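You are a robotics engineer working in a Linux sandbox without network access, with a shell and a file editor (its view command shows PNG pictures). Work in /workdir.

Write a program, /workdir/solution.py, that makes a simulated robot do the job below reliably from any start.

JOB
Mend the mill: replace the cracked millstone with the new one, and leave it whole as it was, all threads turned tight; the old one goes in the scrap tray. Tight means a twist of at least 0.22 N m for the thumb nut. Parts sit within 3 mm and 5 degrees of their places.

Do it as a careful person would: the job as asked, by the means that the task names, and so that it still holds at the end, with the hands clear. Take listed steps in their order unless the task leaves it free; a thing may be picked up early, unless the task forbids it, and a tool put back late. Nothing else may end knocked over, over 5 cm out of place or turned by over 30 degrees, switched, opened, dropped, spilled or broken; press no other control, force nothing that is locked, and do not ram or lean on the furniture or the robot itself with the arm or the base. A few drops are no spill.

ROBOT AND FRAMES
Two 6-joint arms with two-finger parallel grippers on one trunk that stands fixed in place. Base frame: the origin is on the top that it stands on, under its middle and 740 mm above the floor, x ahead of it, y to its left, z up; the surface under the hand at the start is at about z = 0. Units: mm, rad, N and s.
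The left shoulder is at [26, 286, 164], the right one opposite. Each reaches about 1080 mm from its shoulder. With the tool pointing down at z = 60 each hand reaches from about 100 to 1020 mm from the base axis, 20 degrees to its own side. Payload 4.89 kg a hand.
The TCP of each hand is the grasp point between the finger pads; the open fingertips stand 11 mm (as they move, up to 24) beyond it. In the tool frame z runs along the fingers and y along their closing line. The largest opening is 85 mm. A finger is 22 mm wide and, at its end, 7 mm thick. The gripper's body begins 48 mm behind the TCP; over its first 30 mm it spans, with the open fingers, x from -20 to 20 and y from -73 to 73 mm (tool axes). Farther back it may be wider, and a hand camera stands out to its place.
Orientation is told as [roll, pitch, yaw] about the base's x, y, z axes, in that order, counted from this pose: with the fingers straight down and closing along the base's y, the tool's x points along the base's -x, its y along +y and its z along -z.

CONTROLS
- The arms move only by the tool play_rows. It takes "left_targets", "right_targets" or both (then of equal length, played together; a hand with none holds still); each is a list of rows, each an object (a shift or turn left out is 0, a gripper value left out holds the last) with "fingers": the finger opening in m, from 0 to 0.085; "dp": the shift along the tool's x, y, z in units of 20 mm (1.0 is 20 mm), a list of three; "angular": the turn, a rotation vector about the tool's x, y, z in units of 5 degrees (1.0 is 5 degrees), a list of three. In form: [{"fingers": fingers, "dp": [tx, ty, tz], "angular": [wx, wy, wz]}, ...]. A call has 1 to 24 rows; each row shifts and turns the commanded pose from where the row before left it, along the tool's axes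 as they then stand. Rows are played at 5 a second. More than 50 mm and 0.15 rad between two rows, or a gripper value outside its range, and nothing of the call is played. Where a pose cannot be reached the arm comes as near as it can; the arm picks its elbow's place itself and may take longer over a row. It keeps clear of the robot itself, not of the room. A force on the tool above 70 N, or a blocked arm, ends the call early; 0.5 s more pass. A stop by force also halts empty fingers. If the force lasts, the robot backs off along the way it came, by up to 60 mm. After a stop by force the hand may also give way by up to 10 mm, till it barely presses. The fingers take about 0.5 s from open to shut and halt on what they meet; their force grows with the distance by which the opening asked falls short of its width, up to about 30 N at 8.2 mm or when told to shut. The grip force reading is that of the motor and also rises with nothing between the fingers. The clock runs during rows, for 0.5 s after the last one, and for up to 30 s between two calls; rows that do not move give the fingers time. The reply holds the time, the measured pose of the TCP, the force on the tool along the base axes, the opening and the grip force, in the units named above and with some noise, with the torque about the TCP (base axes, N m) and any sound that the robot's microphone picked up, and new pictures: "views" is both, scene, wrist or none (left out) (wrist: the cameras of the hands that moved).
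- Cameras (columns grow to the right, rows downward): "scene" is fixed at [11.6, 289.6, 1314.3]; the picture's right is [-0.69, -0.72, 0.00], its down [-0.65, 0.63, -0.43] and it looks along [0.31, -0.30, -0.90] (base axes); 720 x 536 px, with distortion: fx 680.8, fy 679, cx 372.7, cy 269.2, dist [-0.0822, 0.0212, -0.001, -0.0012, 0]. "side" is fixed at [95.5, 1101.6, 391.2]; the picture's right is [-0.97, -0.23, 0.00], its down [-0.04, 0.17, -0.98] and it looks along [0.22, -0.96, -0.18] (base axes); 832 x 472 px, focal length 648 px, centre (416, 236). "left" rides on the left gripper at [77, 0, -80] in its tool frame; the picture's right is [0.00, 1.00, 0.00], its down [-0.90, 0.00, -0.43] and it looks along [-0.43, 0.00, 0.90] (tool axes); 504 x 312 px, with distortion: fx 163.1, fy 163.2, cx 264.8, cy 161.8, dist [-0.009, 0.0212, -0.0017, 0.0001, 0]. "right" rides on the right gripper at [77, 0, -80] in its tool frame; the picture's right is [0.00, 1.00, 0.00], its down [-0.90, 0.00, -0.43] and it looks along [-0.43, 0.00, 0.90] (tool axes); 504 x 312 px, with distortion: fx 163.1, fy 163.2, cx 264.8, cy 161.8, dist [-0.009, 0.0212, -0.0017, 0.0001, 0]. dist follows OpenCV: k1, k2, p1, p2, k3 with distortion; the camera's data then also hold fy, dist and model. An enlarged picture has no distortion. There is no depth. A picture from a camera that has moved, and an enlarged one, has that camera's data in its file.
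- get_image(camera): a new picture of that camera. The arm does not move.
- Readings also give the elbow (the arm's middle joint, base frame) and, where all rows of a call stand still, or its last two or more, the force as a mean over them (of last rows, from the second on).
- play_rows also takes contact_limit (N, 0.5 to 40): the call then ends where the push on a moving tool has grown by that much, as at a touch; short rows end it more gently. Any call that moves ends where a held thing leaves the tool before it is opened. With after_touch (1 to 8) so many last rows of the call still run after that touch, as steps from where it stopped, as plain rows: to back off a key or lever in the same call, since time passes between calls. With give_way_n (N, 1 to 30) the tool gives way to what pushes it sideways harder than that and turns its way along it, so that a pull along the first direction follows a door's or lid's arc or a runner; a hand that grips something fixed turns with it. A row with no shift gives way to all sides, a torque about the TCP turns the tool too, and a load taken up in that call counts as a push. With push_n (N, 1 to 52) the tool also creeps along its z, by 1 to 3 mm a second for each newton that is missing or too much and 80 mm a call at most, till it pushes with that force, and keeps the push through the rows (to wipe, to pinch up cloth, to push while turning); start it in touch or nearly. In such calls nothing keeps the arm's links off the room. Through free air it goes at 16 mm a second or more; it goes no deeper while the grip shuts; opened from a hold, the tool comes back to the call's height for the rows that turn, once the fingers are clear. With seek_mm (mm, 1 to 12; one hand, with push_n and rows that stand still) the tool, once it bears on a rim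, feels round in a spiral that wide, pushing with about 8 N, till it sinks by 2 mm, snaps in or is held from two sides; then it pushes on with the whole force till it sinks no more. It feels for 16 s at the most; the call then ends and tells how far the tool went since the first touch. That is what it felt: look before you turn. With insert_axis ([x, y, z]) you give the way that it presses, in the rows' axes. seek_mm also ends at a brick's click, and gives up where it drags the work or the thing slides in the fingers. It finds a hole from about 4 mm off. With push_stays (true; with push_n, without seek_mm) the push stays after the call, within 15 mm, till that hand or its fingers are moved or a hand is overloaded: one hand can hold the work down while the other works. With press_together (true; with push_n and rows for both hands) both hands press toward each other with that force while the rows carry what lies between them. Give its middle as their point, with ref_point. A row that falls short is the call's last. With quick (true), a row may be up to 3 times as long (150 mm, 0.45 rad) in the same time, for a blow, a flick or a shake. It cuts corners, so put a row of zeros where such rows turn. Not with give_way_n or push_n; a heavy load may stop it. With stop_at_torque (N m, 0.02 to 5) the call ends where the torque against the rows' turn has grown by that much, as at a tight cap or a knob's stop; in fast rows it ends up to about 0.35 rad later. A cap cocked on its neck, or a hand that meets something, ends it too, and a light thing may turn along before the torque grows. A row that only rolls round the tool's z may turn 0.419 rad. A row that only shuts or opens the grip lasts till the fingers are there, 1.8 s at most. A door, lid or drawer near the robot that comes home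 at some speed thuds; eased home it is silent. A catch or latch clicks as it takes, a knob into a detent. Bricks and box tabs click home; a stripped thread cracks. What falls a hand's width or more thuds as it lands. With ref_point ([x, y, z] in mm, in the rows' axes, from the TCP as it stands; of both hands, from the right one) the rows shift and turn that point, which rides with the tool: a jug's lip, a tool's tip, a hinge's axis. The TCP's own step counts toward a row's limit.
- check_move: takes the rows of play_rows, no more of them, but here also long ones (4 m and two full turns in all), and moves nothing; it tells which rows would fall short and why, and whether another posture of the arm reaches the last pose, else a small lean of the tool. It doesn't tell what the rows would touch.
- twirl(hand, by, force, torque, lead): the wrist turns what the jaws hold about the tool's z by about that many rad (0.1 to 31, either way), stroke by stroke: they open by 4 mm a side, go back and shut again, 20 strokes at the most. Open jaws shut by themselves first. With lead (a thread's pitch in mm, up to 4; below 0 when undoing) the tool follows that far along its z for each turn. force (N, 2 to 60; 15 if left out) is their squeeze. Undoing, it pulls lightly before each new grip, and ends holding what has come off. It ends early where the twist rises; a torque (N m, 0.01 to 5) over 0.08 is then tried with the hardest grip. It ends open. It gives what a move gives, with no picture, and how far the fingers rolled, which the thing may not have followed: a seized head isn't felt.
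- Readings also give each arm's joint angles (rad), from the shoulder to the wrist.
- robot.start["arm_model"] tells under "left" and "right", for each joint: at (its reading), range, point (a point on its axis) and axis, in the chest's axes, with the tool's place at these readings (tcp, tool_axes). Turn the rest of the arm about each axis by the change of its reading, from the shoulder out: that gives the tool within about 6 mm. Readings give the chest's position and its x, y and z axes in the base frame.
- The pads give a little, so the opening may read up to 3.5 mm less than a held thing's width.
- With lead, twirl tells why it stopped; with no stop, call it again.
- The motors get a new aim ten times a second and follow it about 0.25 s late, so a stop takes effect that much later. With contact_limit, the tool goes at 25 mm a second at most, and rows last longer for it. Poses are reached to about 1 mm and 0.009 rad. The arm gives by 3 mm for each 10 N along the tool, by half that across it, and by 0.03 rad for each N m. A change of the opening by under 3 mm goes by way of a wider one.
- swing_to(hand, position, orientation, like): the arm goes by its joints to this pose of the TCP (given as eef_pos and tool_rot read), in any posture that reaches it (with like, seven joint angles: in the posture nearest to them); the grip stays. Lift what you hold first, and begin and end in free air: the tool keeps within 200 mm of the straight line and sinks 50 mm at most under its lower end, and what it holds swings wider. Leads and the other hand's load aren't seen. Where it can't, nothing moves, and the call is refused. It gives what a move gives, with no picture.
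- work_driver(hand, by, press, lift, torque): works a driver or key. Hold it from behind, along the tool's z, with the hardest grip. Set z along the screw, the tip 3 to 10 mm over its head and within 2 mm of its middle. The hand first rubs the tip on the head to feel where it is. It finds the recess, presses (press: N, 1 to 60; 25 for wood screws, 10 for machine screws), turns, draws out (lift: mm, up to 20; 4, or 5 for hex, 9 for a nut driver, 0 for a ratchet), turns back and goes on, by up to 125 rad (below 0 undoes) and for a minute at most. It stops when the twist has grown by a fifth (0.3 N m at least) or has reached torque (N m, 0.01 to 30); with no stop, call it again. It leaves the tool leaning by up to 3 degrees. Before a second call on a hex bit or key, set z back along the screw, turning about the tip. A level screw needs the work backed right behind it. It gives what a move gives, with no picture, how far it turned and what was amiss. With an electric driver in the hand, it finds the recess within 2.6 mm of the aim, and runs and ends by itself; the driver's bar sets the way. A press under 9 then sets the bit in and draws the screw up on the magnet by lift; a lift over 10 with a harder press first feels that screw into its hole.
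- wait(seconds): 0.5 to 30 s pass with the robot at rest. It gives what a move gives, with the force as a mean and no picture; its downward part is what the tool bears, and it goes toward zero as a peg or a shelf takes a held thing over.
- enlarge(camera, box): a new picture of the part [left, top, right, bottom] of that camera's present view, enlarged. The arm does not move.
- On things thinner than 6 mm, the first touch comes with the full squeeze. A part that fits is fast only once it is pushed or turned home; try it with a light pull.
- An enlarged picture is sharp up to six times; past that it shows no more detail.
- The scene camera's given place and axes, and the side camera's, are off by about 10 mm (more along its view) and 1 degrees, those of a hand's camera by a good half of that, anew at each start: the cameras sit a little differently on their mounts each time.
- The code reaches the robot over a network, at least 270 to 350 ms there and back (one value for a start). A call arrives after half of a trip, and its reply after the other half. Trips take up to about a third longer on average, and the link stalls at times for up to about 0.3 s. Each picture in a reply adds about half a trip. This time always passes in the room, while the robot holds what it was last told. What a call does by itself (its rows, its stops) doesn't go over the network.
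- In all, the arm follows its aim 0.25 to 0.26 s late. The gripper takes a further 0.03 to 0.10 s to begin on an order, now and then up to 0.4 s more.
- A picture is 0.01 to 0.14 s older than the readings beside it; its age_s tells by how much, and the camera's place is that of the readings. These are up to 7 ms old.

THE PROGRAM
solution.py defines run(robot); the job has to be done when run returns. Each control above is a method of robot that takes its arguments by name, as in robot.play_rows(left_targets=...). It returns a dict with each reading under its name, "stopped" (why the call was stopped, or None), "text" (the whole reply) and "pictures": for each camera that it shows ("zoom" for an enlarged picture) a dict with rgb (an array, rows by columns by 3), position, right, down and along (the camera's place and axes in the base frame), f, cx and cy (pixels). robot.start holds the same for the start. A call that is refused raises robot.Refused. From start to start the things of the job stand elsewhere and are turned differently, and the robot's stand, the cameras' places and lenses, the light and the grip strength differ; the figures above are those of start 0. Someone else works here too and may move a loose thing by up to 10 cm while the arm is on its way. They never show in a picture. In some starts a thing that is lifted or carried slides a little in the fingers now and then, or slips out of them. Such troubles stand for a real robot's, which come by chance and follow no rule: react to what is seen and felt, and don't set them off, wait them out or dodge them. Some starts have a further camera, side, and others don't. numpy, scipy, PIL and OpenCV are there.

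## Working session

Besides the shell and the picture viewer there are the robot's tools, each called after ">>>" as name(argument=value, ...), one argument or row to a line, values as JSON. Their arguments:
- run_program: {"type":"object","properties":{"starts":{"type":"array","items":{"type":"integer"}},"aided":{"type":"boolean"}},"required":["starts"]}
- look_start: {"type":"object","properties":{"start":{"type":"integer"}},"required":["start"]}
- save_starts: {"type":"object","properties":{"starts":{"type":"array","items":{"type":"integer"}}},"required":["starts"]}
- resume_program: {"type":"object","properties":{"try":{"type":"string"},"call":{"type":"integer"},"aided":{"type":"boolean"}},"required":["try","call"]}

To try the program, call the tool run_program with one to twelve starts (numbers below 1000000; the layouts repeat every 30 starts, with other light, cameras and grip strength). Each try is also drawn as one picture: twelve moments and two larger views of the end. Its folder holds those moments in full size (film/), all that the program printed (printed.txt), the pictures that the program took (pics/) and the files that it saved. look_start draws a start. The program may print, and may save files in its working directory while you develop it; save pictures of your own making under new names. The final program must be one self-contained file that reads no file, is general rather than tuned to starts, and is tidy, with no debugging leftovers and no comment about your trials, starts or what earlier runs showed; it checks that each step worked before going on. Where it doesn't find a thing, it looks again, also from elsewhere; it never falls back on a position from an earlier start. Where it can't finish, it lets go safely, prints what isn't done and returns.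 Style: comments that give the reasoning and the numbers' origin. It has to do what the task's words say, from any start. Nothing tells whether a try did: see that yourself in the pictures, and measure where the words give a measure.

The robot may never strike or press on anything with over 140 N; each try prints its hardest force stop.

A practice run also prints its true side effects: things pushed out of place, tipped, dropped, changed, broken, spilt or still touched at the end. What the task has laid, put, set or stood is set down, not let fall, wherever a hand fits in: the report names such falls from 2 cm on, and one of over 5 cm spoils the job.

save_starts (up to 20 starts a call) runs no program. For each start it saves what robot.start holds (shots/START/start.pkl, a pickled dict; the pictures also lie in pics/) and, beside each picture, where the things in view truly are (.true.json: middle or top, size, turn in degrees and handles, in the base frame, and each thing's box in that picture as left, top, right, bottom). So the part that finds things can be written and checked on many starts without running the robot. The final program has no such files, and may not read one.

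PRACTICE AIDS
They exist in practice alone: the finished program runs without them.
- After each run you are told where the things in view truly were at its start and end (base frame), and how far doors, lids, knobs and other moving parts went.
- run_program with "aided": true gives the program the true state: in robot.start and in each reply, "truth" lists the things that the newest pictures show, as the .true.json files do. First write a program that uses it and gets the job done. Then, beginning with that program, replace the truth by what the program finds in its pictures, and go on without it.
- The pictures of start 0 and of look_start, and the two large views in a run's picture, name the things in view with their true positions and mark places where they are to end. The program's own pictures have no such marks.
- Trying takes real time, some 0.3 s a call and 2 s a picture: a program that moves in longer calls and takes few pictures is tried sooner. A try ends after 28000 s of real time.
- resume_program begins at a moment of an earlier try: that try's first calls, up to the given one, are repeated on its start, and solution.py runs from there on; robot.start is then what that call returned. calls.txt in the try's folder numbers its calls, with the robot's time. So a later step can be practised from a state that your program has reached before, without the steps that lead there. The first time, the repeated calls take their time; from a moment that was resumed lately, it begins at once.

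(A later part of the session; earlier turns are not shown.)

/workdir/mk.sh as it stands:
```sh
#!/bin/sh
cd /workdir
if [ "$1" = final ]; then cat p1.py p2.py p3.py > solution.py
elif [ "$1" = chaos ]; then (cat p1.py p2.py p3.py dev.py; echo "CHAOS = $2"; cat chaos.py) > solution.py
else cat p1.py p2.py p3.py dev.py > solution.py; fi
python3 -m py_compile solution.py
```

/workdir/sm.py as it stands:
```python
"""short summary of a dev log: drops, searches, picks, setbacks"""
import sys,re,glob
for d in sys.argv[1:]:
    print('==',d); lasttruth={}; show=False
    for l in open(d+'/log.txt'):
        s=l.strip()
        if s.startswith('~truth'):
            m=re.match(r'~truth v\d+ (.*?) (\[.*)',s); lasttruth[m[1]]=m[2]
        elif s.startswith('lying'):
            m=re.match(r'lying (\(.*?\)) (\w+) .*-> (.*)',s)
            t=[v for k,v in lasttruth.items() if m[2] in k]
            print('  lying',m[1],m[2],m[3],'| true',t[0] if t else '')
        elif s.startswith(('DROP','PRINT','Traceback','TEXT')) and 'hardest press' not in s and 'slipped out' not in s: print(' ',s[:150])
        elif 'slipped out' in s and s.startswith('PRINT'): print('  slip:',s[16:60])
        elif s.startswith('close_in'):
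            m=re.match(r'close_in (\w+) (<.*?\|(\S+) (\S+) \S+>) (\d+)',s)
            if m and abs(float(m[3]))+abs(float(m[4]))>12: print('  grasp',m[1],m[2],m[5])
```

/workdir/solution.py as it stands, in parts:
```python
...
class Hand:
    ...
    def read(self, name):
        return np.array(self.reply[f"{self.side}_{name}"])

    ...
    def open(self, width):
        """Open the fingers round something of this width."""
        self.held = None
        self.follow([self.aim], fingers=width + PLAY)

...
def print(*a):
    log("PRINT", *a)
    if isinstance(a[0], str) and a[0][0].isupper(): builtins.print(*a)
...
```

```bash
cd /workdir && sed -n 430,840p p3.py
```

```text
            self.straighten()

    def fetch(self, part):
        """Get the part into the hand by its proper grip. Each makeshift one stands it up further."""
        for _ in range(4):
            if not self.hand.held:
                self.pick(part, self.locate(part))
            if not self.askew:
                return
            self.set_aside()
        raise Setback(f"the {part.name} does not come to lie flat")

    def tool_for(self, frame):
        return frame @ np.linalg.inv(self.grip)

    def height_over(self, frame):
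        return (self.hand.pose @ self.grip)[2, 3] - frame[2, 3]

    def tools_for(self, frame):
        """The tool poses that put the held part at this pose or one like it, best first."""
        part, on_part = self.hand.held, np.linalg.inv(self.grip)
        if any(np.allclose(on_part, grip) for grip, _ in ARM_GRIPS):
            on_part = hand_at((40, 0, 40), 0)  # by its arm, the crank is only moved into the open
        # Where the hand would lean too far, the part is left to tip the rest of the way by itself.
        up = on_part[2, :3]  # in the tool's axes, where the camera is at +x
        excess = max(0, lean_of(on_part) - MOST_LEAN[1 if up[0] < -0.1 else -1])
        if excess:
            on_part = on_part @ motion(np.r_[TIP * UP, excess * unit(np.cross(up, UP))]) @ pose(-TIP * UP)
            on_part = raised(on_part, -min(0, place(on_part @ self.grip, part.hull[:, :3])[:, 2].min()))
        tools = [frame @ pose(yaw=turn) @ on_part for turn in part.turns]
        return sorted(tools, key=lambda tool: self.awkwardness(tool, self.hand.width, part))

    def landing(self, frame, height):
        """The best of those that the hand can come down to, and a little lower, and leave again."""
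        reserve = SWING if self.askew else 10
        return next((tool for tool in self.tools_for(frame)
                     if self.can_go(raised(tool, height), raised(tool, -reserve), upright_over(tool))), None)

    def bring(self, frame, height):
        """Carry the held part to so high over this pose, or one like it; returns where it is."""
        tool = self.landing(frame, height)
        if tool is None or not self.go_to(raised(tool, height)):
            raise Setback(f"the place for the {self.hand.held.name} is out of reach")
        return raised(tool, height) @ self.grip

    def let_go(self, frame):
        self.seen[self.hand.held] = frame
        self.unsure.discard(self.hand.held)
        self.hand.open(self.hand.width)

    def set_down(self, frame):
        """Lower the held part until the surface at this pose bears it, then let go."""
        hand, part = self.hand, self.hand.held
        above = self.bring(frame, LOW + SWING * self.askew)
        if self.askew:
            return self.put_down_here()
        self.check_grip()
        hand.move(self.tool_for(above))
        if not hand.feel(12 - LOW):
            hand.settle(self.tool_for(raised(above, 9 - LOW)), within=1.5)
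            hand.feel(-22, step=1.5, limit=part.weight / 2 + 3)
        if self.height_over(frame) > 8:
            raise Setback(f"something is in the way of the {part.name}")
        self.let_go(raised(above, -LOW))

    def put_down_here(self):
        """Lower the held part onto whatever is under it, pressing enough to swing it flat."""
        hand, part = self.hand, self.hand.held
        hand.feel(-(hand.pose @ self.grip)[2, 3] - 8, step=3, limit=part.weight + 6)
        self.let_go(hand.pose @ self.grip)
        self.unsure.add(part)
        hand.withdraw()
        self.straighten()

    def clearance(self, part):
        """A map of the table: the distance from each cell to the nearest thing but this part."""
        cells = grid(*TABLE)
        taken = np.ones(len(cells), bool)
        for view in self.survey:
            # The table is grey and not dark. What any view shows as table is table.
            rgb = view.colours(cells)
            taken &= ~(view.sees(cells) & (np.ptp(rgb, axis=1) < 0.25 * rgb.mean(1)) & (rgb.mean(1) > 0.45))
        # The mill's pan and the new stone pass for grey, and the hand needs room beside tall things.
        taken |= (self.skyline(cells, 10, part) > 0) | (self.skyline(cells, 40, part) > 100)
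        taken |= cells[:, 0] > self.mill[0, 3] + 90
        for spot, radius in [(np.zeros(3), MAST_ROOM + 30)] + [(spot[:3, 3], 30) for spot in self.blocked]:
            taken |= np.linalg.norm(cells - spot, axis=1) < radius
        free = np.pad(~as_map(taken), 2).astype(np.uint8)
        free = cv2.morphologyEx(free, cv2.MORPH_CLOSE, np.ones((3, 3)))  # the cracks between the planks
        return 5 * cv2.distanceTransform(free, cv2.DIST_L2, 5)[2:-2, 2:-2]

    def free_spot(self):
        """A clear patch of table near the mill for the held part."""
        part = self.hand.held
        cells, clearance = grid(*TABLE), self.clearance(part)
        needs = np.vstack([part.columns + (0, 0, 0, 10), (0, 0, 0, 45)])  # 45: half the open hand's width
        offsets, options = cells - cells[0], []
        for turn in np.arange(-3, 5) * QUARTER / 2 if part is CRANK else (0,):
            yaw = yaw_of(self.mill) + turn
            spare = np.min([map_coordinates(clearance, (offsets + middle)[:, :2].T / 5, order=1) - need
                            for *middle, need in columns_at(pose(yaw=yaw), needs)], axis=0)
            # A short way, some room to spare, little turning, and not at the foot of the robot's mast.
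            cost = np.linalg.norm(cells - self.mill[:3, 3], axis=1) - 8 * np.minimum(spare, 15)
            cost += 25 * abs(turn) + np.maximum(0, 170 - cells[:, 0])
            cost[spare < -5] = np.inf
            for _ in range(6):
                best = cost.argmin()
                options.append((cost[best], pose(cells[best], yaw)))
                cost[np.linalg.norm(cells - cells[best], axis=1) < 50] = np.inf
        for cost, frame in sorted(options, key=lambda option: option[0]):
            tool = self.landing(frame, LOW + SWING) if cost < np.inf else None
            if tool is not None and self.room(tool, self.hand.width + PLAY, 5) > -6:
                return frame
        raise Setback(f"there is no room on the table for the {part.name}")

    def set_aside(self):
        spot = self.free_spot()
        self.blocked.append(spot)
        self.set_down(spot)
        self.blocked.pop()

    def slide_on(self, seat):
        """Lower the held part over the spindle until it rests at this pose, and let go."""
        hand, part = self.hand, self.hand.held
        drop = SPINDLE_TIP + 10 - seat[2, 3]
        above = self.bring(seat, drop)
        # The chamfers catch about 2 mm, so further tries go round the first at that distance.
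        for offset in ((0, 0), (0, 0), (1.8, 0), (-1.8, 0), (0, 1.8), (0, -1.8)):
            self.check_grip()
            hand.settle(self.tool_for(above @ pose((*offset, 0))), within=0.5)
            for _ in range(4):
                if not hand.feel(-min(self.height_over(seat) + 10, 28), step=2):
                    hand.feel(-(self.height_over(seat) + 10), step=3, limit=6)
                if self.height_over(seat) < 3:
                    return self.let_go(raised(above, -drop))
                # It bears on an edge: press, and give way to the side at the arm's 6.7 N a mm.
                hand.move(raised(hand.aim, -2))
                hand.move(shifted(hand.aim, hand.rest() * (1, 1, 0) / 6.7))
            hand.move(raised(hand.aim, -self.height_over(above)), step=8)
        self.askew = True  # the grip may not be what it seems, so the next try takes a fresh one
        raise Setback(f"the {part.name} does not go onto the spindle")

    # ------------------------------------------------------------ the thread

    def reach_for_nut(self, height, wrist):
        """Put the open fingers round the nut on the spindle, with the wrist wound to this angle."""
        hand, width = self.hand, NUT.hold[2]
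        grasp = pose((*self.mill[:2, 3], height), hand.yaw_for(self.mill[:3, 3], wrist)) @ grip_on(NUT.hold)
        if apart(hand.aim, grasp) < 5 and abs(hand.aim[2, 3] - grasp[2, 3]) < 12:
            hand.open(width)
            hand.roll(hand.wrist - wrist, grasp[2, 3] - hand.aim[2, 3])
            if apart(hand.pose, grasp) > 1.2 or lean_of(hand.aim) > 0.01:
                hand.settle(grasp)
        elif self.go_to(raised(grasp, TRAVEL - grasp[2, 3])):
            self.close_in(NUT, grasp, width)
        else:
            raise Stuck("the thumb nut is out of reach")

    def take_nut(self):
        self.take(NUT, grip_on(NUT.hold), NUT.hold[2])

    def unscrew(self):
        """Undo the nut stroke by stroke, rising with the thread, until a light pull lifts it."""
        hand, height = self.hand, min(self.seen[NUT][2, 3], THREAD_TOP)
        for _ in range(14):  # the thread takes seven strokes
            self.reach_for_nut(height, WRIST_END)
            if height == SEAT[NUT]:
                self.nut_bias += self.nut_height(height) - height
            self.take_nut()
            rise = min(LEAD * STROKE, THREAD_TOP + 0.5 - height)
            hand.roll(STROKE, rise)
            height += rise
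            self.seen[NUT] = raised(self.mill, height)
            if height > THREAD_TOP - 1:
                if hand.read("torque")[2] < -0.15:  # caught in the thread's mouth; turning in frees it
                    hand.roll(-3.5)
                    hand.roll(3.5)
                aim, before = hand.aim, hand.pose
                hand.feel(8, step=1.5, limit=6)
                if hand.pose[2, 3] - before[2, 3] > 3.5:
                    return self.lift()
                hand.move(aim)
        raise Setback("the thumb nut does not come off")

    def run_down(self):
        """Screw the nut down until it bears. The camera tells how many turns are left."""
        hand, height = self.hand, self.seen[NUT][2, 3]
        for _ in range(14):
            self.reach_for_nut(height, -WRIST_END)
            height = self.nut_height(height)
            self.take_nut()
            if height > THREAD_TOP - 1:  # some 3 N on it help the thread to start
                hand.move(raised(hand.aim, -1))
            # A stop comes late, so the last 1.5 rad (0.3 mm, the camera's error) go slowly.
            quick = np.clip((height - SEAT[NUT]) / LEAD - 1.5, 0, STROKE)
            borne = quick > 0 and hand.roll(-quick, -quick * LEAD, stop_at_torque=0.2)
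            if not borne and quick < STROKE:
                borne = hand.roll(quick - STROKE, (quick - STROKE) * LEAD, rate=0.08, stop_at_torque=0.2)
            if borne and height - STROKE * LEAD < SEAT[NUT] + 0.6:
                return
            height = max(SEAT[NUT], height - STROKE * LEAD)
        raise Setback("the thumb nut does not run down its thread")

    def tighten(self):
        """Turn on in small steps, and return the twist reached. It grows by some 2 N m a rad, so a
        step overshoots by 0.1 N m. It is read as each step ends, before the pads creep."""
        hand, twists = self.hand, [0.0]
        for _ in range(60):
            if hand.wrist > WRIST_END:
                self.reach_for_nut(SEAT[NUT], 0)
                self.take_nut()
            hand.roll(-0.05 if twists[-1] < FIRM else -0.015)
            twists.append(hand.read("torque")[2])
            # One reading may be a jolt, so it takes two; or six, where the pads slip short of the aim.
            if min(twists[-2 if twists[-1] > FIRM else -6:]) > TIGHT:
                self.let_go(self.seat(NUT))
                return twists[-1]
        raise Setback(f"the thumb nut takes only {twists[-1]:.2f} N m")

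    # ------------------------------------------------------------ the steps

    def clear_the_view(self):
        """Both hands go up over the leaflets; the left one on round its base, away from the work."""
        left = self.left
        left.rise_to(430)
        for bearing in np.linspace(0.2, 2.2, 5):
            direction = np.array([np.cos(bearing), np.sin(bearing)])
            left.move(hand_at((*(left.base + 360 * direction), 430), bearing + 0.3), step=48)
        self.hand.rise_to(400)

    def find_mill(self):
        """Find the nut on the mill, and learn from it how the camera sits."""
        for lookouts in LOOKOUTS:
            self.look_out(lookouts)
            if self.survey:
                self.eye.grey = table_grey(self.survey)
                if any(self.calibrate(guess) for guess in mill_spots(self.survey)):
                    return
        raise Setback("the mill is nowhere to be seen")

    def find_the_rest(self):
        """Note roughly where the tray and the new stone are, so as to keep clear of them."""
        for part in (TRAY, NEW_STONE):
            guess = next(self.sightings(part), None)
            if guess is None:
                raise Setback(f"the {part.name} is nowhere to be seen")
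            view = min(self.survey, key=lambda view: apart(view.tool, guess))
            self.seen[part] = pinpoint(view, part, guess, 15)[0]

    def calibrate(self, guess):
        """Look at the seated nut from all round. It stands still, so whatever it seems to move by
        is the camera's mounting error. False if there is no nut at the guess."""
        hand, views, pixels = self.hand, [], []
        # Four turns of the hand show the sideways errors; other heights and offsets the rest.
        for ahead, side, z, yaw in ((0, 0, 280, 0), (0, 60, 230, 0), (0, 0, 190, -QUARTER),
                                    (60, 0, 230, QUARTER), (0, 0, 190, QUARTER), (0, 0, 190, 2.6)):
            goal = pose((*guess[:2, 3], z), yaw) @ hand_at((ahead, side, 0), 0)
            if not hand.reaches(goal, raised(goal, 30)):  # with some reach in reserve
                continue
            hand.move(goal)
            view = self.look_at(guess, 45, NUT.top)
            # The camera may sit some 15 mm off along its view, so the nut is tried at three sizes.
            sizes = [pinpoint(view, NUT, raised(guess, by), 28, UPRIGHT) for by in (-18, 0, 18)]
            frame, likeness, found = max(sizes, key=lambda result: result[2])
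            if likeness > 0.5 and found > 0.6:
                guess = guess if views else pose((*frame[:2, 3], guess[2, 3]))
                views.append(view)
                pixels.append(view.project(place(frame, NUT.top * UP)))
            elif not views:
                return False
        if len(views) < 4:
            return False

        def residuals(unknown):
            top = np.r_[unknown[6:], SEAT[NUT] + NUT.top]
            misses = [(view.project(top, view.camera @ motion(unknown[:6])) - pixel) * view.grain(pose(top))
                      for view, pixel in zip(views, pixels)]
            # A view is good to 0.15 mm; the mount is stated to be off by some 6 mm and 0.01 rad.
            return np.r_[np.concatenate(misses) / 0.15, unknown[:3] / 6, unknown[3:6] / 0.01]

        answer = least_squares(residuals, np.r_[np.zeros(6), guess[:2, 3]], x_scale="jac")
        if np.std(answer.fun[:-6]) > 6:
            return False
        self.eye.mount = self.eye.mount @ motion(answer.x[:6])
        self.mill = pose((*answer.x[6:], 0), self.crank_turn(views, answer.x[6:]))
        self.seen.update({part: self.seat(part) for part in (NUT, CRANK, OLD_STONE)})
        return True

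    def take_off_nut(self):
        if not self.hand.held:
            frame = self.locate(NUT) if NUT in self.unsure else self.seen[NUT]
            if self.on_spindle(frame) and frame[2, 3] < THREAD_TOP + 2:
                self.unscrew()
            else:
                self.pick(NUT, frame)
        self.set_aside()

    def take_off_crank(self):
        if not self.hand.held:
            self.pick(CRANK, self.locate(CRANK) if CRANK in self.unsure else self.seat(CRANK) @ SAG)
        self.set_aside()

    def scrap_old_stone(self):
        with suppress(NoGrip):  # it may have fallen where it belongs
            self.fetch(OLD_STONE)
            self.set_down(raised(self.locate(TRAY), TRAY_FLOOR))
        stone = self.locate(OLD_STONE)
        middle = place(np.linalg.inv(self.locate(TRAY)) @ stone, OLD_STONE.middle)
        if abs(middle).max() > 50:  # the tray's floor is 150 mm wide
            raise Setback("the cracked millstone is not in the tray")

    def fit_new_stone(self):
        self.fetch(NEW_STONE)
        self.slide_on(self.seat(NEW_STONE))
        frame = self.locate(NEW_STONE)
        if apart(frame, self.mill) > 3 or abs(frame[2, 3] - SEAT[NEW_STONE]) > 3:
            raise Setback("the new millstone is not seated on the spindle")

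    def fit_crank(self):
        self.fetch(CRANK)
        self.slide_on(self.seat(CRANK))

    def fit_nut(self):
        if not self.hand.held:
            frame = self.locate(NUT)
            if not (self.on_spindle(frame) and tilt_of(frame) < 0.1 and frame[2, 3] < THREAD_TOP + 2):
                self.pick(NUT, frame)
        if self.hand.held:
            self.fetch(NUT)
            self.slide_on(raised(self.mill, THREAD_TOP))
            # The wrong way up it finds no thread and drops 6 mm, onto the crank.
            if self.nut_height(THREAD_TOP) < THREAD_TOP - 3.5:
                self.seen[NUT] = self.seen[NUT] @ TURNED_OVER
                self.unsure.add(NUT)
                raise Setback("the thumb nut is upside down")
        self.run_down()
        twist = self.tighten()
        if abs(self.nut_height(SEAT[NUT]) - SEAT[NUT]) > 1.2:
            raise Setback("the thumb nut is not down on the crank")
        print(f"The thumb nut is tight at {twist:.2f} N m.")

    def inspect(self):
        self.hand.rise_to(TRAVEL)
        turn = self.crank_turn([self.look_at(self.seat(CRANK), 70, CRANK.top)], self.mill[:2, 3])
        off = abs(np.degrees(wrap(turn - yaw_of(self.mill))))
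        if off > 5:
            raise Stuck(f"the crank stands {off:.0f} degrees from where it was")

    # ------------------------------------------------------------ when things go wrong

    def recover(self, setback):
        """Get clear for the next try. What is caught on the spindle or its thread stays there."""
        hand = self.hand
        if isinstance(setback, Slip):
            self.seen[setback.part] = pose((*hand.pose[:2, 3], 0))
        if hand.held:
            load = hand.pose @ self.grip
            if apart(load, self.mill) < 60 and load[2, 3] < SPINDLE_TIP:
                self.put_down_here()
        if not hand.held:
            hand.withdraw()
        self.straighten()
        if not hand.held:
            hand.rise_to(TRAVEL)

    def leave(self):
        """Set down what is still held, on a free spot if need be, and raise the hand."""
        hand = self.hand
        for put_away in (self.set_aside, self.put_down_here):
            with suppress(Setback, Stuck, self.robot.Refused):
                if hand.held:
                    self.straighten()
                    put_away()
        with suppress(Setback, self.robot.Refused):
            hand.rise_to(300)

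    def persist(self, name, step):
        setback = None
        for _ in range(10):
            try:
                if setback:
                    self.recover(setback)
                return step()
            except Setback as new:
                setback = new
                print(f"Could not {name}: {setback}.")
        with suppress(Setback):
            self.recover(setback)
        raise Stuck("ten tries failed")


def run(robot):
    job = Job(robot)
    steps = [("move the arms out of the way", job.clear_the_view),
             ("find the mill", job.find_mill),
             ("find the scrap tray and the new millstone", job.find_the_rest),
             ("take off the thumb nut", job.take_off_nut),
             ("take off the crank", job.take_off_crank),
             ("put the cracked millstone in the scrap tray", job.scrap_old_stone),
             ("fit the new millstone", job.fit_new_stone),
             ("fit the crank", job.fit_crank),
             ("screw the thumb nut tight", job.fit_nut),
             ("check the mill", job.inspect)]
    try:
        while steps:
            job.persist(*steps[0])
            steps.pop(0)
        print("The mill is mended.")
    except (Stuck, robot.Refused) as reason:
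        print(f"Stopped: {reason}. Not done: {', '.join(name for name, _ in steps)}.")
    job.leave()
```

>>> resume_program(
  try="runs/039_start20",
  call=242,
  aided=true,
)

```text
start 20: the program ran to its end; ended at 599 s after 137 calls; force stops 0; side effects: none; picture: runs/043_start20/film.png
truly, at the start (base frame, mm): new millstone middle [254.0, 197.0, 25.0], turned 13.0 degrees; mill crank middle [321.0, 4.0, 113.0], turned -90.0 degrees; thumb nut middle [320.0, 40.0, 104.0], turned -90.0 degrees; cracked millstone middle [320.0, 40.0, 71.0], turned -90.0 degrees; scrap tray top [314.0, -169.0, 4.0], turned -78.0 degrees; leaflet middle [572.0, -30.0, 133.0], turned -85.0 degrees; press spindle middle [380.0, 365.0, 56.0], turned -90.0 degrees; spindle holder middle [380.0, 365.0, 18.0], turned -90.0 degrees; scrap tray middle [314.0, -169.0, 13.0], turned -78.0 degrees; pressing block middle [380.0, 470.0, 18.0], turned -90.0 degrees; wing nut middle [286.0, 385.0, 12.0], turned -50.0 degrees
truly, at the end (base frame, mm): new millstone middle [321.0, 40.0, 71.0], turned -90.0 degrees; mill crank middle [170.0, -97.0, 29.0], turned -90.0 degrees; thumb nut middle [165.0, 40.0, 8.0], turned 149.0 degrees; cracked millstone middle [317.0, -179.0, 29.0], turned -75.0 degrees; scrap tray top [315.0, -179.0, 4.0], turned -76.0 degrees; leaflet middle [572.0, -30.0, 133.0], turned -85.0 degrees; scrap tray middle [315.0, -179.0, 13.0], turned -76.0 degrees; press spindle middle [380.0, 365.0, 56.0], turned -90.0 degrees; spindle holder middle [380.0, 365.0, 18.0], turned -90.0 degrees
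```

```bash
cd /workdir && python3 sm.py runs/043_start20 | tail -30; ./mk.sh final; awk 'length>110{print FILENAME": "FNR}' solution.py; wc -l solution.py; python3 - <<'E'
import ast,re
src=open('solution.py').read()
t=ast.parse(src)
names=set()
for n in ast.walk(t):
    if isinstance(n,(ast.FunctionDef,ast.ClassDef)): names.add(n.name)
    if isinstance(n,ast.Name) and isinstance(n.ctx,ast.Store): names.add(n.id)
    if isinstance(n,ast.Attribute) and isinstance(n.ctx,ast.Store): names.add(n.attr)
    if isinstance(n,ast.alias): names.add(n.asname or n.name)
for n in sorted(names):
    if len(re.findall(r'\b'+re.escape(n)+r'\b',src))<2: print('once:',n)
E
```

```text
== runs/043_start20
  lying (v4 v5 v6) new (<301.5 233.6 50.2|28.4 4.2 -167.1> 0.74 0.65) | true [306.0, 222.0, 26.0] 20.0 151 [-21.0, 74.0]
  lying (v9 v10 v11) new (<336.2 219.0 49.8|-18.0 22.9 -19.7> 0.80 0.64) | true [325.0, 215.0, 26.0] 21.0 151 [-21.0, 74.0]
  grasp new <285.9 200.6 66.3|54.3 0.0 -69.9> 26
  lying (v13 v14 v15) new (<189.4 191.3 3.1|y54 t0> 0.88 0.76) | true [189.0, 192.0, 25.0] -126.0 0 [0.0, 50.0]
1632 solution.py
```

```bash
cd /workdir && cp solution.py bak/final_044.py && md5sum solution.py
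```

```text
9044cc4031f485c6923d1b87e949193e  solution.py
```

>>> run_program(
  starts=[77,78,79,80,81,82,83,84,85,86,87,88],
)

```text
start 77: the program ran to its end; ended at 498 s after 315 calls; force stops 0; side effects: none; picture: runs/044_start77/film.png
truly, at the start (base frame, mm): new millstone middle [112.0, -130.0, 25.0], turned 58.0 degrees; mill crank middle [371.0, -246.0, 113.0], turned -90.0 degrees; thumb nut middle [371.0, -210.0, 104.0], turned -90.0 degrees; cracked millstone middle [371.0, -210.0, 71.0], turned -90.0 degrees; scrap tray top [327.0, -413.0, 4.0], turned -100.0 degrees; leaflet middle [625.0, -176.0, 133.0], turned -96.0 degrees; press spindle middle [430.0, 115.0, 56.0], turned -90.0 degrees; scrap tray middle [327.0, -413.0, 13.0], turned -100.0 degrees; spindle holder middle [430.0, 115.0, 18.0], turned -90.0 degrees; pressing block middle [430.0, 220.0, 18.0], turned -90.0 degrees; wing nut middle [335.0, 135.0, 12.0], turned -50.0 degrees
truly, at the end (base frame, mm): new millstone middle [371.0, -210.0, 71.0], turned 90.0 degrees; mill crank middle [371.0, -246.0, 113.0], turned -91.0 degrees; thumb nut middle [371.0, -210.0, 104.0], turned 158.0 degrees; cracked millstone middle [327.0, -414.0, 29.0], turned -99.0 degrees; scrap tray top [327.0, -413.0, 4.0], turned -100.0 degrees; leaflet middle [625.0, -176.0, 133.0], turned -96.0 degrees; scrap tray middle [327.0, -413.0, 13.0], turned -100.0 degrees; press spindle middle [430.0, 115.0, 56.0], turned -90.0 degrees; spindle holder middle [430.0, 115.0, 18.0], turned -90.0 degrees
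The thumb nut is tight at 0.49 N m.
The mill is mended.

start 78: the program ran to its end; ended at 458 s after 285 calls; force stops 0; side effects: none; picture: runs/044_start78/film.png
truly, at the start (base frame, mm): new millstone middle [147.0, -3.0, 25.0], turned 93.0 degrees; mill crank middle [321.0, 4.0, 113.0], turned -90.0 degrees; thumb nut middle [320.0, 40.0, 104.0], turned -90.0 degrees; cracked millstone middle [320.0, 40.0, 71.0], turned -90.0 degrees; scrap tray top [279.0, -186.0, 4.0], turned -86.0 degrees; leaflet middle [570.0, -10.0, 133.0], turned -84.0 degrees; press spindle middle [380.0, 365.0, 56.0], turned -90.0 degrees; spindle holder middle [380.0, 365.0, 18.0], turned -90.0 degrees
truly, at the end (base frame, mm): new millstone middle [321.0, 41.0, 71.0], turned 89.0 degrees; mill crank middle [321.0, 4.0, 113.0], turned -91.0 degrees; thumb nut middle [320.0, 40.0, 104.0], turned 125.0 degrees; cracked millstone middle [279.0, -185.0, 29.0], turned -86.0 degrees; scrap tray top [279.0, -186.0, 4.0], turned -86.0 degrees; leaflet middle [570.0, -10.0, 133.0], turned -84.0 degrees; scrap tray middle [279.0, -186.0, 13.0], turned -86.0 degrees; press spindle middle [380.0, 365.0, 56.0], turned -90.0 degrees; spindle holder middle [380.0, 365.0, 18.0], turned -90.0 degrees
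The thumb nut is tight at 0.41 N m.
The mill is mended.

start 79: the program ran to its end; ended at 460 s after 294 calls; force stops 0; side effects: none; picture: runs/044_start79/film.png
truly, at the start (base frame, mm): new millstone middle [90.0, 156.0, 25.0], turned -124.0 degrees; mill crank middle [321.0, 4.0, 113.0], turned -90.0 degrees; thumb nut middle [320.0, 40.0, 104.0], turned -90.0 degrees; cracked millstone middle [320.0, 40.0, 71.0], turned -90.0 degrees; scrap tray top [281.0, -167.0, 4.0], turned -83.0 degrees; leaflet middle [541.0, 145.0, 133.0], turned -88.0 degrees; press spindle middle [380.0, 365.0, 56.0], turned -90.0 degrees; spindle holder middle [380.0, 365.0, 18.0], turned -90.0 degrees; scrap tray middle [281.0, -167.0, 13.0], turned -83.0 degrees; leaflet middle [594.0, 660.0, 133.0], turned -90.0 degrees; pressing block middle [380.0, 470.0, 18.0], turned -90.0 degrees
truly, at the end (base frame, mm): new millstone middle [321.0, 40.0, 71.0], turned -90.0 degrees; mill crank middle [321.0, 4.0, 113.0], turned -91.0 degrees; thumb nut middle [320.0, 40.0, 104.0], turned 133.0 degrees; cracked millstone middle [282.0, -167.0, 29.0], turned -83.0 degrees; scrap tray top [282.0, -167.0, 4.0], turned -83.0 degrees; leaflet middle [541.0, 145.0, 133.0], turned -88.0 degrees; scrap tray middle [282.0, -167.0, 13.0], turned -83.0 degrees; press spindle middle [380.0, 365.0, 56.0], turned -90.0 degrees; spindle holder middle [380.0, 365.0, 18.0], turned -90.0 degrees
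The thumb nut is tight at 0.65 N m.
The mill is mended.

start 80: the program ran to its end; ended at 452 s after 270 calls; force stops 0; side effects: none; picture: runs/044_start80/film.png
truly, at the start (base frame, mm): new millstone middle [254.0, 197.0, 25.0], turned 13.0 degrees; mill crank middle [321.0, 4.0, 113.0], turned -90.0 degrees; thumb nut middle [320.0, 40.0, 104.0], turned -90.0 degrees; cracked millstone middle [320.0, 40.0, 71.0], turned -90.0 degrees; scrap tray top [314.0, -169.0, 4.0], turned -78.0 degrees; press spindle middle [380.0, 365.0, 56.0], turned -90.0 degrees; leaflet middle [572.0, -30.0, 133.0], turned -85.0 degrees; spindle holder middle [380.0, 365.0, 18.0], turned -90.0 degrees; scrap tray middle [314.0, -169.0, 13.0], turned -78.0 degrees; pressing block middle [380.0, 470.0, 18.0], turned -90.0 degrees; wing nut middle [286.0, 385.0, 12.0], turned -50.0 degrees; wing nut middle [286.0, 470.0, 12.0], turned -90.0 degrees
truly, at the end (base frame, mm): new millstone middle [321.0, 40.0, 71.0], turned 0.0 degrees; mill crank middle [320.0, 4.0, 113.0], turned -91.0 degrees; thumb nut middle [320.0, 40.0, 104.0], turned 132.0 degrees; cracked millstone middle [319.0, -168.0, 29.0], turned -78.0 degrees; scrap tray top [314.0, -169.0, 4.0], turned -78.0 degrees; leaflet middle [572.0, -30.0, 133.0], turned -85.0 degrees; scrap tray middle [314.0, -169.0, 13.0], turned -78.0 degrees; press spindle middle [380.0, 365.0, 56.0], turned -90.0 degrees; spindle holder middle [380.0, 365.0, 18.0], turned -90.0 degrees
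The thumb nut is tight at 0.39 N m.
The mill is mended.

start 81: the program ran to its end; ended at 461 s after 281 calls; force stops 0; side effects: none; picture: runs/044_start81/film.png
truly, at the start (base frame, mm): new millstone middle [190.0, 244.0, 25.0], turned 156.0 degrees; mill crank middle [321.0, 4.0, 113.0], turned -90.0 degrees; thumb nut middle [320.0, 40.0, 104.0], turned -90.0 degrees; cracked millstone middle [320.0, 40.0, 71.0], turned -90.0 degrees; scrap tray top [224.0, -205.0, 4.0], turned -84.0 degrees; press spindle middle [380.0, 365.0, 56.0], turned -90.0 degrees; leaflet middle [566.0, -42.0, 133.0], turned -90.0 degrees; spindle holder middle [380.0, 365.0, 18.0], turned -90.0 degrees; pressing block middle [380.0, 470.0, 18.0], turned -90.0 degrees; wing nut middle [286.0, 385.0, 12.0], turned -50.0 degrees; wing nut middle [286.0, 470.0, 12.0], turned -90.0 degrees
truly, at the end (base frame, mm): new millstone middle [321.0, 39.0, 71.0], turned -180.0 degrees; mill crank middle [320.0, 3.0, 113.0], turned -91.0 degrees; thumb nut middle [320.0, 40.0, 104.0], turned 131.0 degrees; cracked millstone middle [222.0, -205.0, 29.0], turned -84.0 degrees; scrap tray top [224.0, -205.0, 4.0], turned -84.0 degrees; leaflet middle [566.0, -42.0, 133.0], turned -90.0 degrees; scrap tray middle [224.0, -205.0, 13.0], turned -84.0 degrees; press spindle middle [380.0, 365.0, 56.0], turned -90.0 degrees; spindle holder middle [380.0, 365.0, 18.0], turned -90.0 degrees
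The thumb nut is tight at 0.44 N m.
The mill is mended.

start 82: the program ran to its end; ended at 435 s after 273 calls; force stops 0; side effects: none; picture: runs/044_start82/film.png
truly, at the start (base frame, mm): new millstone middle [322.0, 240.0, 25.0], turned -29.0 degrees; mill crank middle [321.0, 4.0, 113.0], turned -90.0 degrees; thumb nut middle [320.0, 40.0, 104.0], turned -90.0 degrees; cracked millstone middle [320.0, 40.0, 71.0], turned -90.0 degrees; scrap tray top [253.0, -212.0, 4.0], turned -117.0 degrees; leaflet middle [571.0, 12.0, 133.0], turned -85.0 degrees; press spindle middle [380.0, 365.0, 56.0], turned -90.0 degrees; spindle holder middle [380.0, 365.0, 18.0], turned -90.0 degrees
truly, at the end (base frame, mm): new millstone middle [321.0, 40.0, 71.0], turned 0.0 degrees; mill crank middle [321.0, 4.0, 113.0], turned -90.0 degrees; thumb nut middle [320.0, 40.0, 104.0], turned 130.0 degrees; cracked millstone middle [255.0, -213.0, 29.0], turned -117.0 degrees; scrap tray top [253.0, -212.0, 4.0], turned -117.0 degrees; leaflet middle [571.0, 12.0, 133.0], turned -85.0 degrees; scrap tray middle [253.0, -212.0, 13.0], turned -117.0 degrees; press spindle middle [380.0, 365.0, 56.0], turned -90.0 degrees; spindle holder middle [380.0, 365.0, 18.0], turned -90.0 degrees
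The thumb nut is tight at 0.45 N m.
The mill is mended.

start 83: the program ran to its end; ended at 429 s after 272 calls; force stops 0; side effects: none; picture: runs/044_start83/film.png
truly, at the start (base frame, mm): new millstone middle [166.0, 51.0, 25.0], turned 28.0 degrees; mill crank middle [371.0, -46.0, 113.0], turned -90.0 degrees; thumb nut middle [370.0, -10.0, 104.0], turned -90.0 degrees; cracked millstone middle [370.0, -10.0, 71.0], turned -90.0 degrees; scrap tray top [309.0, -237.0, 4.0], turned -124.0 degrees; leaflet middle [612.0, 94.0, 133.0], turned -98.0 degrees; press spindle middle [430.0, 315.0, 56.0], turned -90.0 degrees; scrap tray middle [309.0, -237.0, 13.0], turned -124.0 degrees; spindle holder middle [430.0, 315.0, 18.0], turned -90.0 degrees
truly, at the end (base frame, mm): new millstone middle [370.0, -10.0, 71.0], turned 0.0 degrees; mill crank middle [370.0, -46.0, 113.0], turned -91.0 degrees; thumb nut middle [371.0, -10.0, 104.0], turned 140.0 degrees; cracked millstone middle [310.0, -237.0, 29.0], turned -124.0 degrees; scrap tray top [309.0, -238.0, 4.0], turned -124.0 degrees; leaflet middle [612.0, 94.0, 133.0], turned -98.0 degrees; scrap tray middle [309.0, -238.0, 13.0], turned -124.0 degrees; press spindle middle [430.0, 315.0, 56.0], turned -90.0 degrees; spindle holder middle [430.0, 315.0, 18.0], turned -90.0 degrees
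The thumb nut is tight at 0.41 N m.
The mill is mended.

start 84: the program ran to its end; ended at 431 s after 267 calls; force stops 0; side effects: none; picture: runs/044_start84/film.png
truly, at the start (base frame, mm): new millstone middle [226.0, 181.0, 25.0], turned -55.0 degrees; mill crank middle [371.0, -46.0, 113.0], turned -90.0 degrees; thumb nut middle [371.0, -10.0, 104.0], turned -90.0 degrees; cracked millstone middle [371.0, -10.0, 71.0], turned -90.0 degrees; scrap tray top [342.0, -230.0, 4.0], turned -89.0 degrees; leaflet middle [618.0, 86.0, 133.0], turned -96.0 degrees; press spindle middle [430.0, 315.0, 56.0], turned -90.0 degrees; spindle holder middle [430.0, 315.0, 18.0], turned -90.0 degrees; scrap tray middle [342.0, -230.0, 13.0], turned -89.0 degrees; wing nut middle [335.0, 335.0, 12.0], turned -50.0 degrees; pressing block middle [430.0, 420.0, 18.0], turned -90.0 degrees
truly, at the end (base frame, mm): new millstone middle [371.0, -10.0, 71.0], turned -90.0 degrees; mill crank middle [371.0, -46.0, 113.0], turned -91.0 degrees; thumb nut middle [371.0, -10.0, 104.0], turned 137.0 degrees; cracked millstone middle [343.0, -230.0, 29.0], turned -88.0 degrees; scrap tray top [342.0, -230.0, 4.0], turned -89.0 degrees; leaflet middle [618.0, 86.0, 133.0], turned -96.0 degrees; scrap tray middle [342.0, -230.0, 13.0], turned -89.0 degrees; press spindle middle [430.0, 315.0, 56.0], turned -90.0 degrees; spindle holder middle [430.0, 315.0, 18.0], turned -90.0 degrees
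The thumb nut is tight at 0.54 N m.
The mill is mended.

start 85: the program ran to its end; ended at 588 s after 363 calls; force stops 0; side effects: none; picture: runs/044_start85/film.png
truly, at the start (base frame, mm): new millstone middle [94.0, -179.0, 25.0], turned 162.0 degrees; mill crank middle [371.0, -246.0, 113.0], turned -90.0 degrees; thumb nut middle [371.0, -210.0, 104.0], turned -90.0 degrees; cracked millstone middle [371.0, -210.0, 71.0], turned -90.0 degrees; scrap tray top [387.0, -473.0, 4.0], turned -124.0 degrees; leaflet middle [592.0, -127.0, 133.0], turned -88.0 degrees; press spindle middle [430.0, 115.0, 56.0], turned -90.0 degrees; scrap tray middle [387.0, -473.0, 13.0], turned -124.0 degrees; spindle holder middle [430.0, 115.0, 18.0], turned -90.0 degrees; wing nut middle [335.0, 135.0, 12.0], turned -50.0 degrees; pressing block middle [430.0, 220.0, 18.0], turned -90.0 degrees
truly, at the end (base frame, mm): new millstone middle [371.0, -209.0, 71.0], turned -180.0 degrees; mill crank middle [370.0, -246.0, 113.0], turned -91.0 degrees; thumb nut middle [371.0, -210.0, 104.0], turned 128.0 degrees; cracked millstone middle [388.0, -472.0, 29.0], turned -124.0 degrees; scrap tray top [387.0, -473.0, 4.0], turned -124.0 degrees; leaflet middle [592.0, -127.0, 133.0], turned -88.0 degrees; press spindle middle [430.0, 115.0, 56.0], turned -90.0 degrees; scrap tray middle [387.0, -473.0, 13.0], turned -124.0 degrees; spindle holder middle [430.0, 115.0, 18.0], turned -90.0 degrees
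Could not screw the thumb nut tight: the fingers shut to 0 mm, which is not the thumb nut.
The thumb nut is tight at 0.52 N m.
The mill is mended.

start 86: the program ran to its end; ended at 499 s after 297 calls; force stops 0; side effects: none; picture: runs/044_start86/film.png
truly, at the start (base frame, mm): new millstone middle [282.0, 200.0, 25.0], turned -63.0 degrees; mill crank middle [371.0, -46.0, 113.0], turned -90.0 degrees; thumb nut middle [370.0, -10.0, 104.0], turned -90.0 degrees; cracked millstone middle [370.0, -10.0, 71.0], turned -90.0 degrees; scrap tray top [291.0, -239.0, 4.0], turned -119.0 degrees; leaflet middle [613.0, -64.0, 133.0], turned -87.0 degrees; press spindle middle [430.0, 315.0, 56.0], turned -90.0 degrees; scrap tray middle [291.0, -239.0, 13.0], turned -119.0 degrees; spindle holder middle [430.0, 315.0, 18.0], turned -90.0 degrees
truly, at the end (base frame, mm): new millstone middle [371.0, -10.0, 71.0], turned -90.0 degrees; mill crank middle [371.0, -47.0, 113.0], turned -90.0 degrees; thumb nut middle [370.0, -10.0, 104.0], turned 141.0 degrees; cracked millstone middle [279.0, -257.0, 29.0], turned -113.0 degrees; scrap tray top [278.0, -256.0, 4.0], turned -112.0 degrees; leaflet middle [613.0, -64.0, 133.0], turned -87.0 degrees; scrap tray middle [278.0, -256.0, 13.0], turned -112.0 degrees; press spindle middle [430.0, 315.0, 56.0], turned -90.0 degrees; spindle holder middle [430.0, 315.0, 18.0], turned -90.0 degrees
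Could not put the cracked millstone in the scrap tray: the cracked millstone slipped out of the fingers.
The thumb nut is tight at 0.44 N m.
The mill is mended.

start 87: the program ran to its end; ended at 436 s after 274 calls; force stops 0; side effects: none; picture: runs/044_start87/film.png
truly, at the start (base frame, mm): new millstone middle [218.0, 220.0, 25.0], turned 152.0 degrees; mill crank middle [321.0, 4.0, 113.0], turned -90.0 degrees; thumb nut middle [320.0, 40.0, 104.0], turned -90.0 degrees; cracked millstone middle [320.0, 40.0, 71.0], turned -90.0 degrees; scrap tray top [221.0, -177.0, 4.0], turned -79.0 degrees; press spindle middle [380.0, 365.0, 56.0], turned -90.0 degrees; leaflet middle [552.0, 65.0, 133.0], turned -92.0 degrees; spindle holder middle [380.0, 365.0, 18.0], turned -90.0 degrees; pressing block middle [380.0, 470.0, 18.0], turned -90.0 degrees; wing nut middle [286.0, 385.0, 12.0], turned -50.0 degrees; leaflet middle [594.0, 660.0, 133.0], turned -90.0 degrees
truly, at the end (base frame, mm): new millstone middle [320.0, 40.0, 71.0], turned -180.0 degrees; mill crank middle [320.0, 4.0, 113.0], turned -90.0 degrees; thumb nut middle [320.0, 40.0, 104.0], turned 132.0 degrees; cracked millstone middle [222.0, -177.0, 29.0], turned -78.0 degrees; scrap tray top [221.0, -177.0, 4.0], turned -79.0 degrees; leaflet middle [552.0, 65.0, 133.0], turned -92.0 degrees; scrap tray middle [221.0, -177.0, 13.0], turned -79.0 degrees; press spindle middle [380.0, 365.0, 56.0], turned -90.0 degrees; spindle holder middle [380.0, 365.0, 18.0], turned -90.0 degrees
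The thumb nut is tight at 0.41 N m.
The mill is mended.

start 88: the program ran to its end; ended at 515 s after 312 calls; force stops 0; side effects: none; picture: runs/044_start88/film.png
truly, at the start (base frame, mm): new millstone middle [396.0, 183.0, 25.0], turned 22.0 degrees; mill crank middle [371.0, -46.0, 113.0], turned -90.0 degrees; thumb nut middle [371.0, -10.0, 104.0], turned -90.0 degrees; cracked millstone middle [371.0, -10.0, 71.0], turned -90.0 degrees; scrap tray top [378.0, -249.0, 4.0], turned -84.0 degrees; leaflet middle [597.0, -103.0, 133.0], turned -87.0 degrees; press spindle middle [430.0, 315.0, 56.0], turned -90.0 degrees; scrap tray middle [378.0, -249.0, 13.0], turned -84.0 degrees; spindle holder middle [430.0, 315.0, 18.0], turned -90.0 degrees
truly, at the end (base frame, mm): new millstone middle [371.0, -10.0, 71.0], turned -1.0 degrees; mill crank middle [369.0, -47.0, 113.0], turned -93.0 degrees; thumb nut middle [371.0, -10.0, 104.0], turned 139.0 degrees; cracked millstone middle [378.0, -250.0, 29.0], turned -84.0 degrees; scrap tray top [378.0, -249.0, 4.0], turned -84.0 degrees; leaflet middle [597.0, -103.0, 133.0], turned -87.0 degrees; scrap tray middle [378.0, -249.0, 13.0], turned -84.0 degrees; press spindle middle [430.0, 315.0, 56.0], turned -90.0 degrees; spindle holder middle [430.0, 315.0, 18.0], turned -90.0 degrees
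Could not put the cracked millstone in the scrap tray: the cracked millstone slipped out of the fingers.
Could not put the cracked millstone in the scrap tray: the arm was stopped (stopped in row 2 (right hand): the held thing left the tool; the commanded pose is now the measured one).
The thumb nut is tight at 0.49 N m.
The mill is mended.
```

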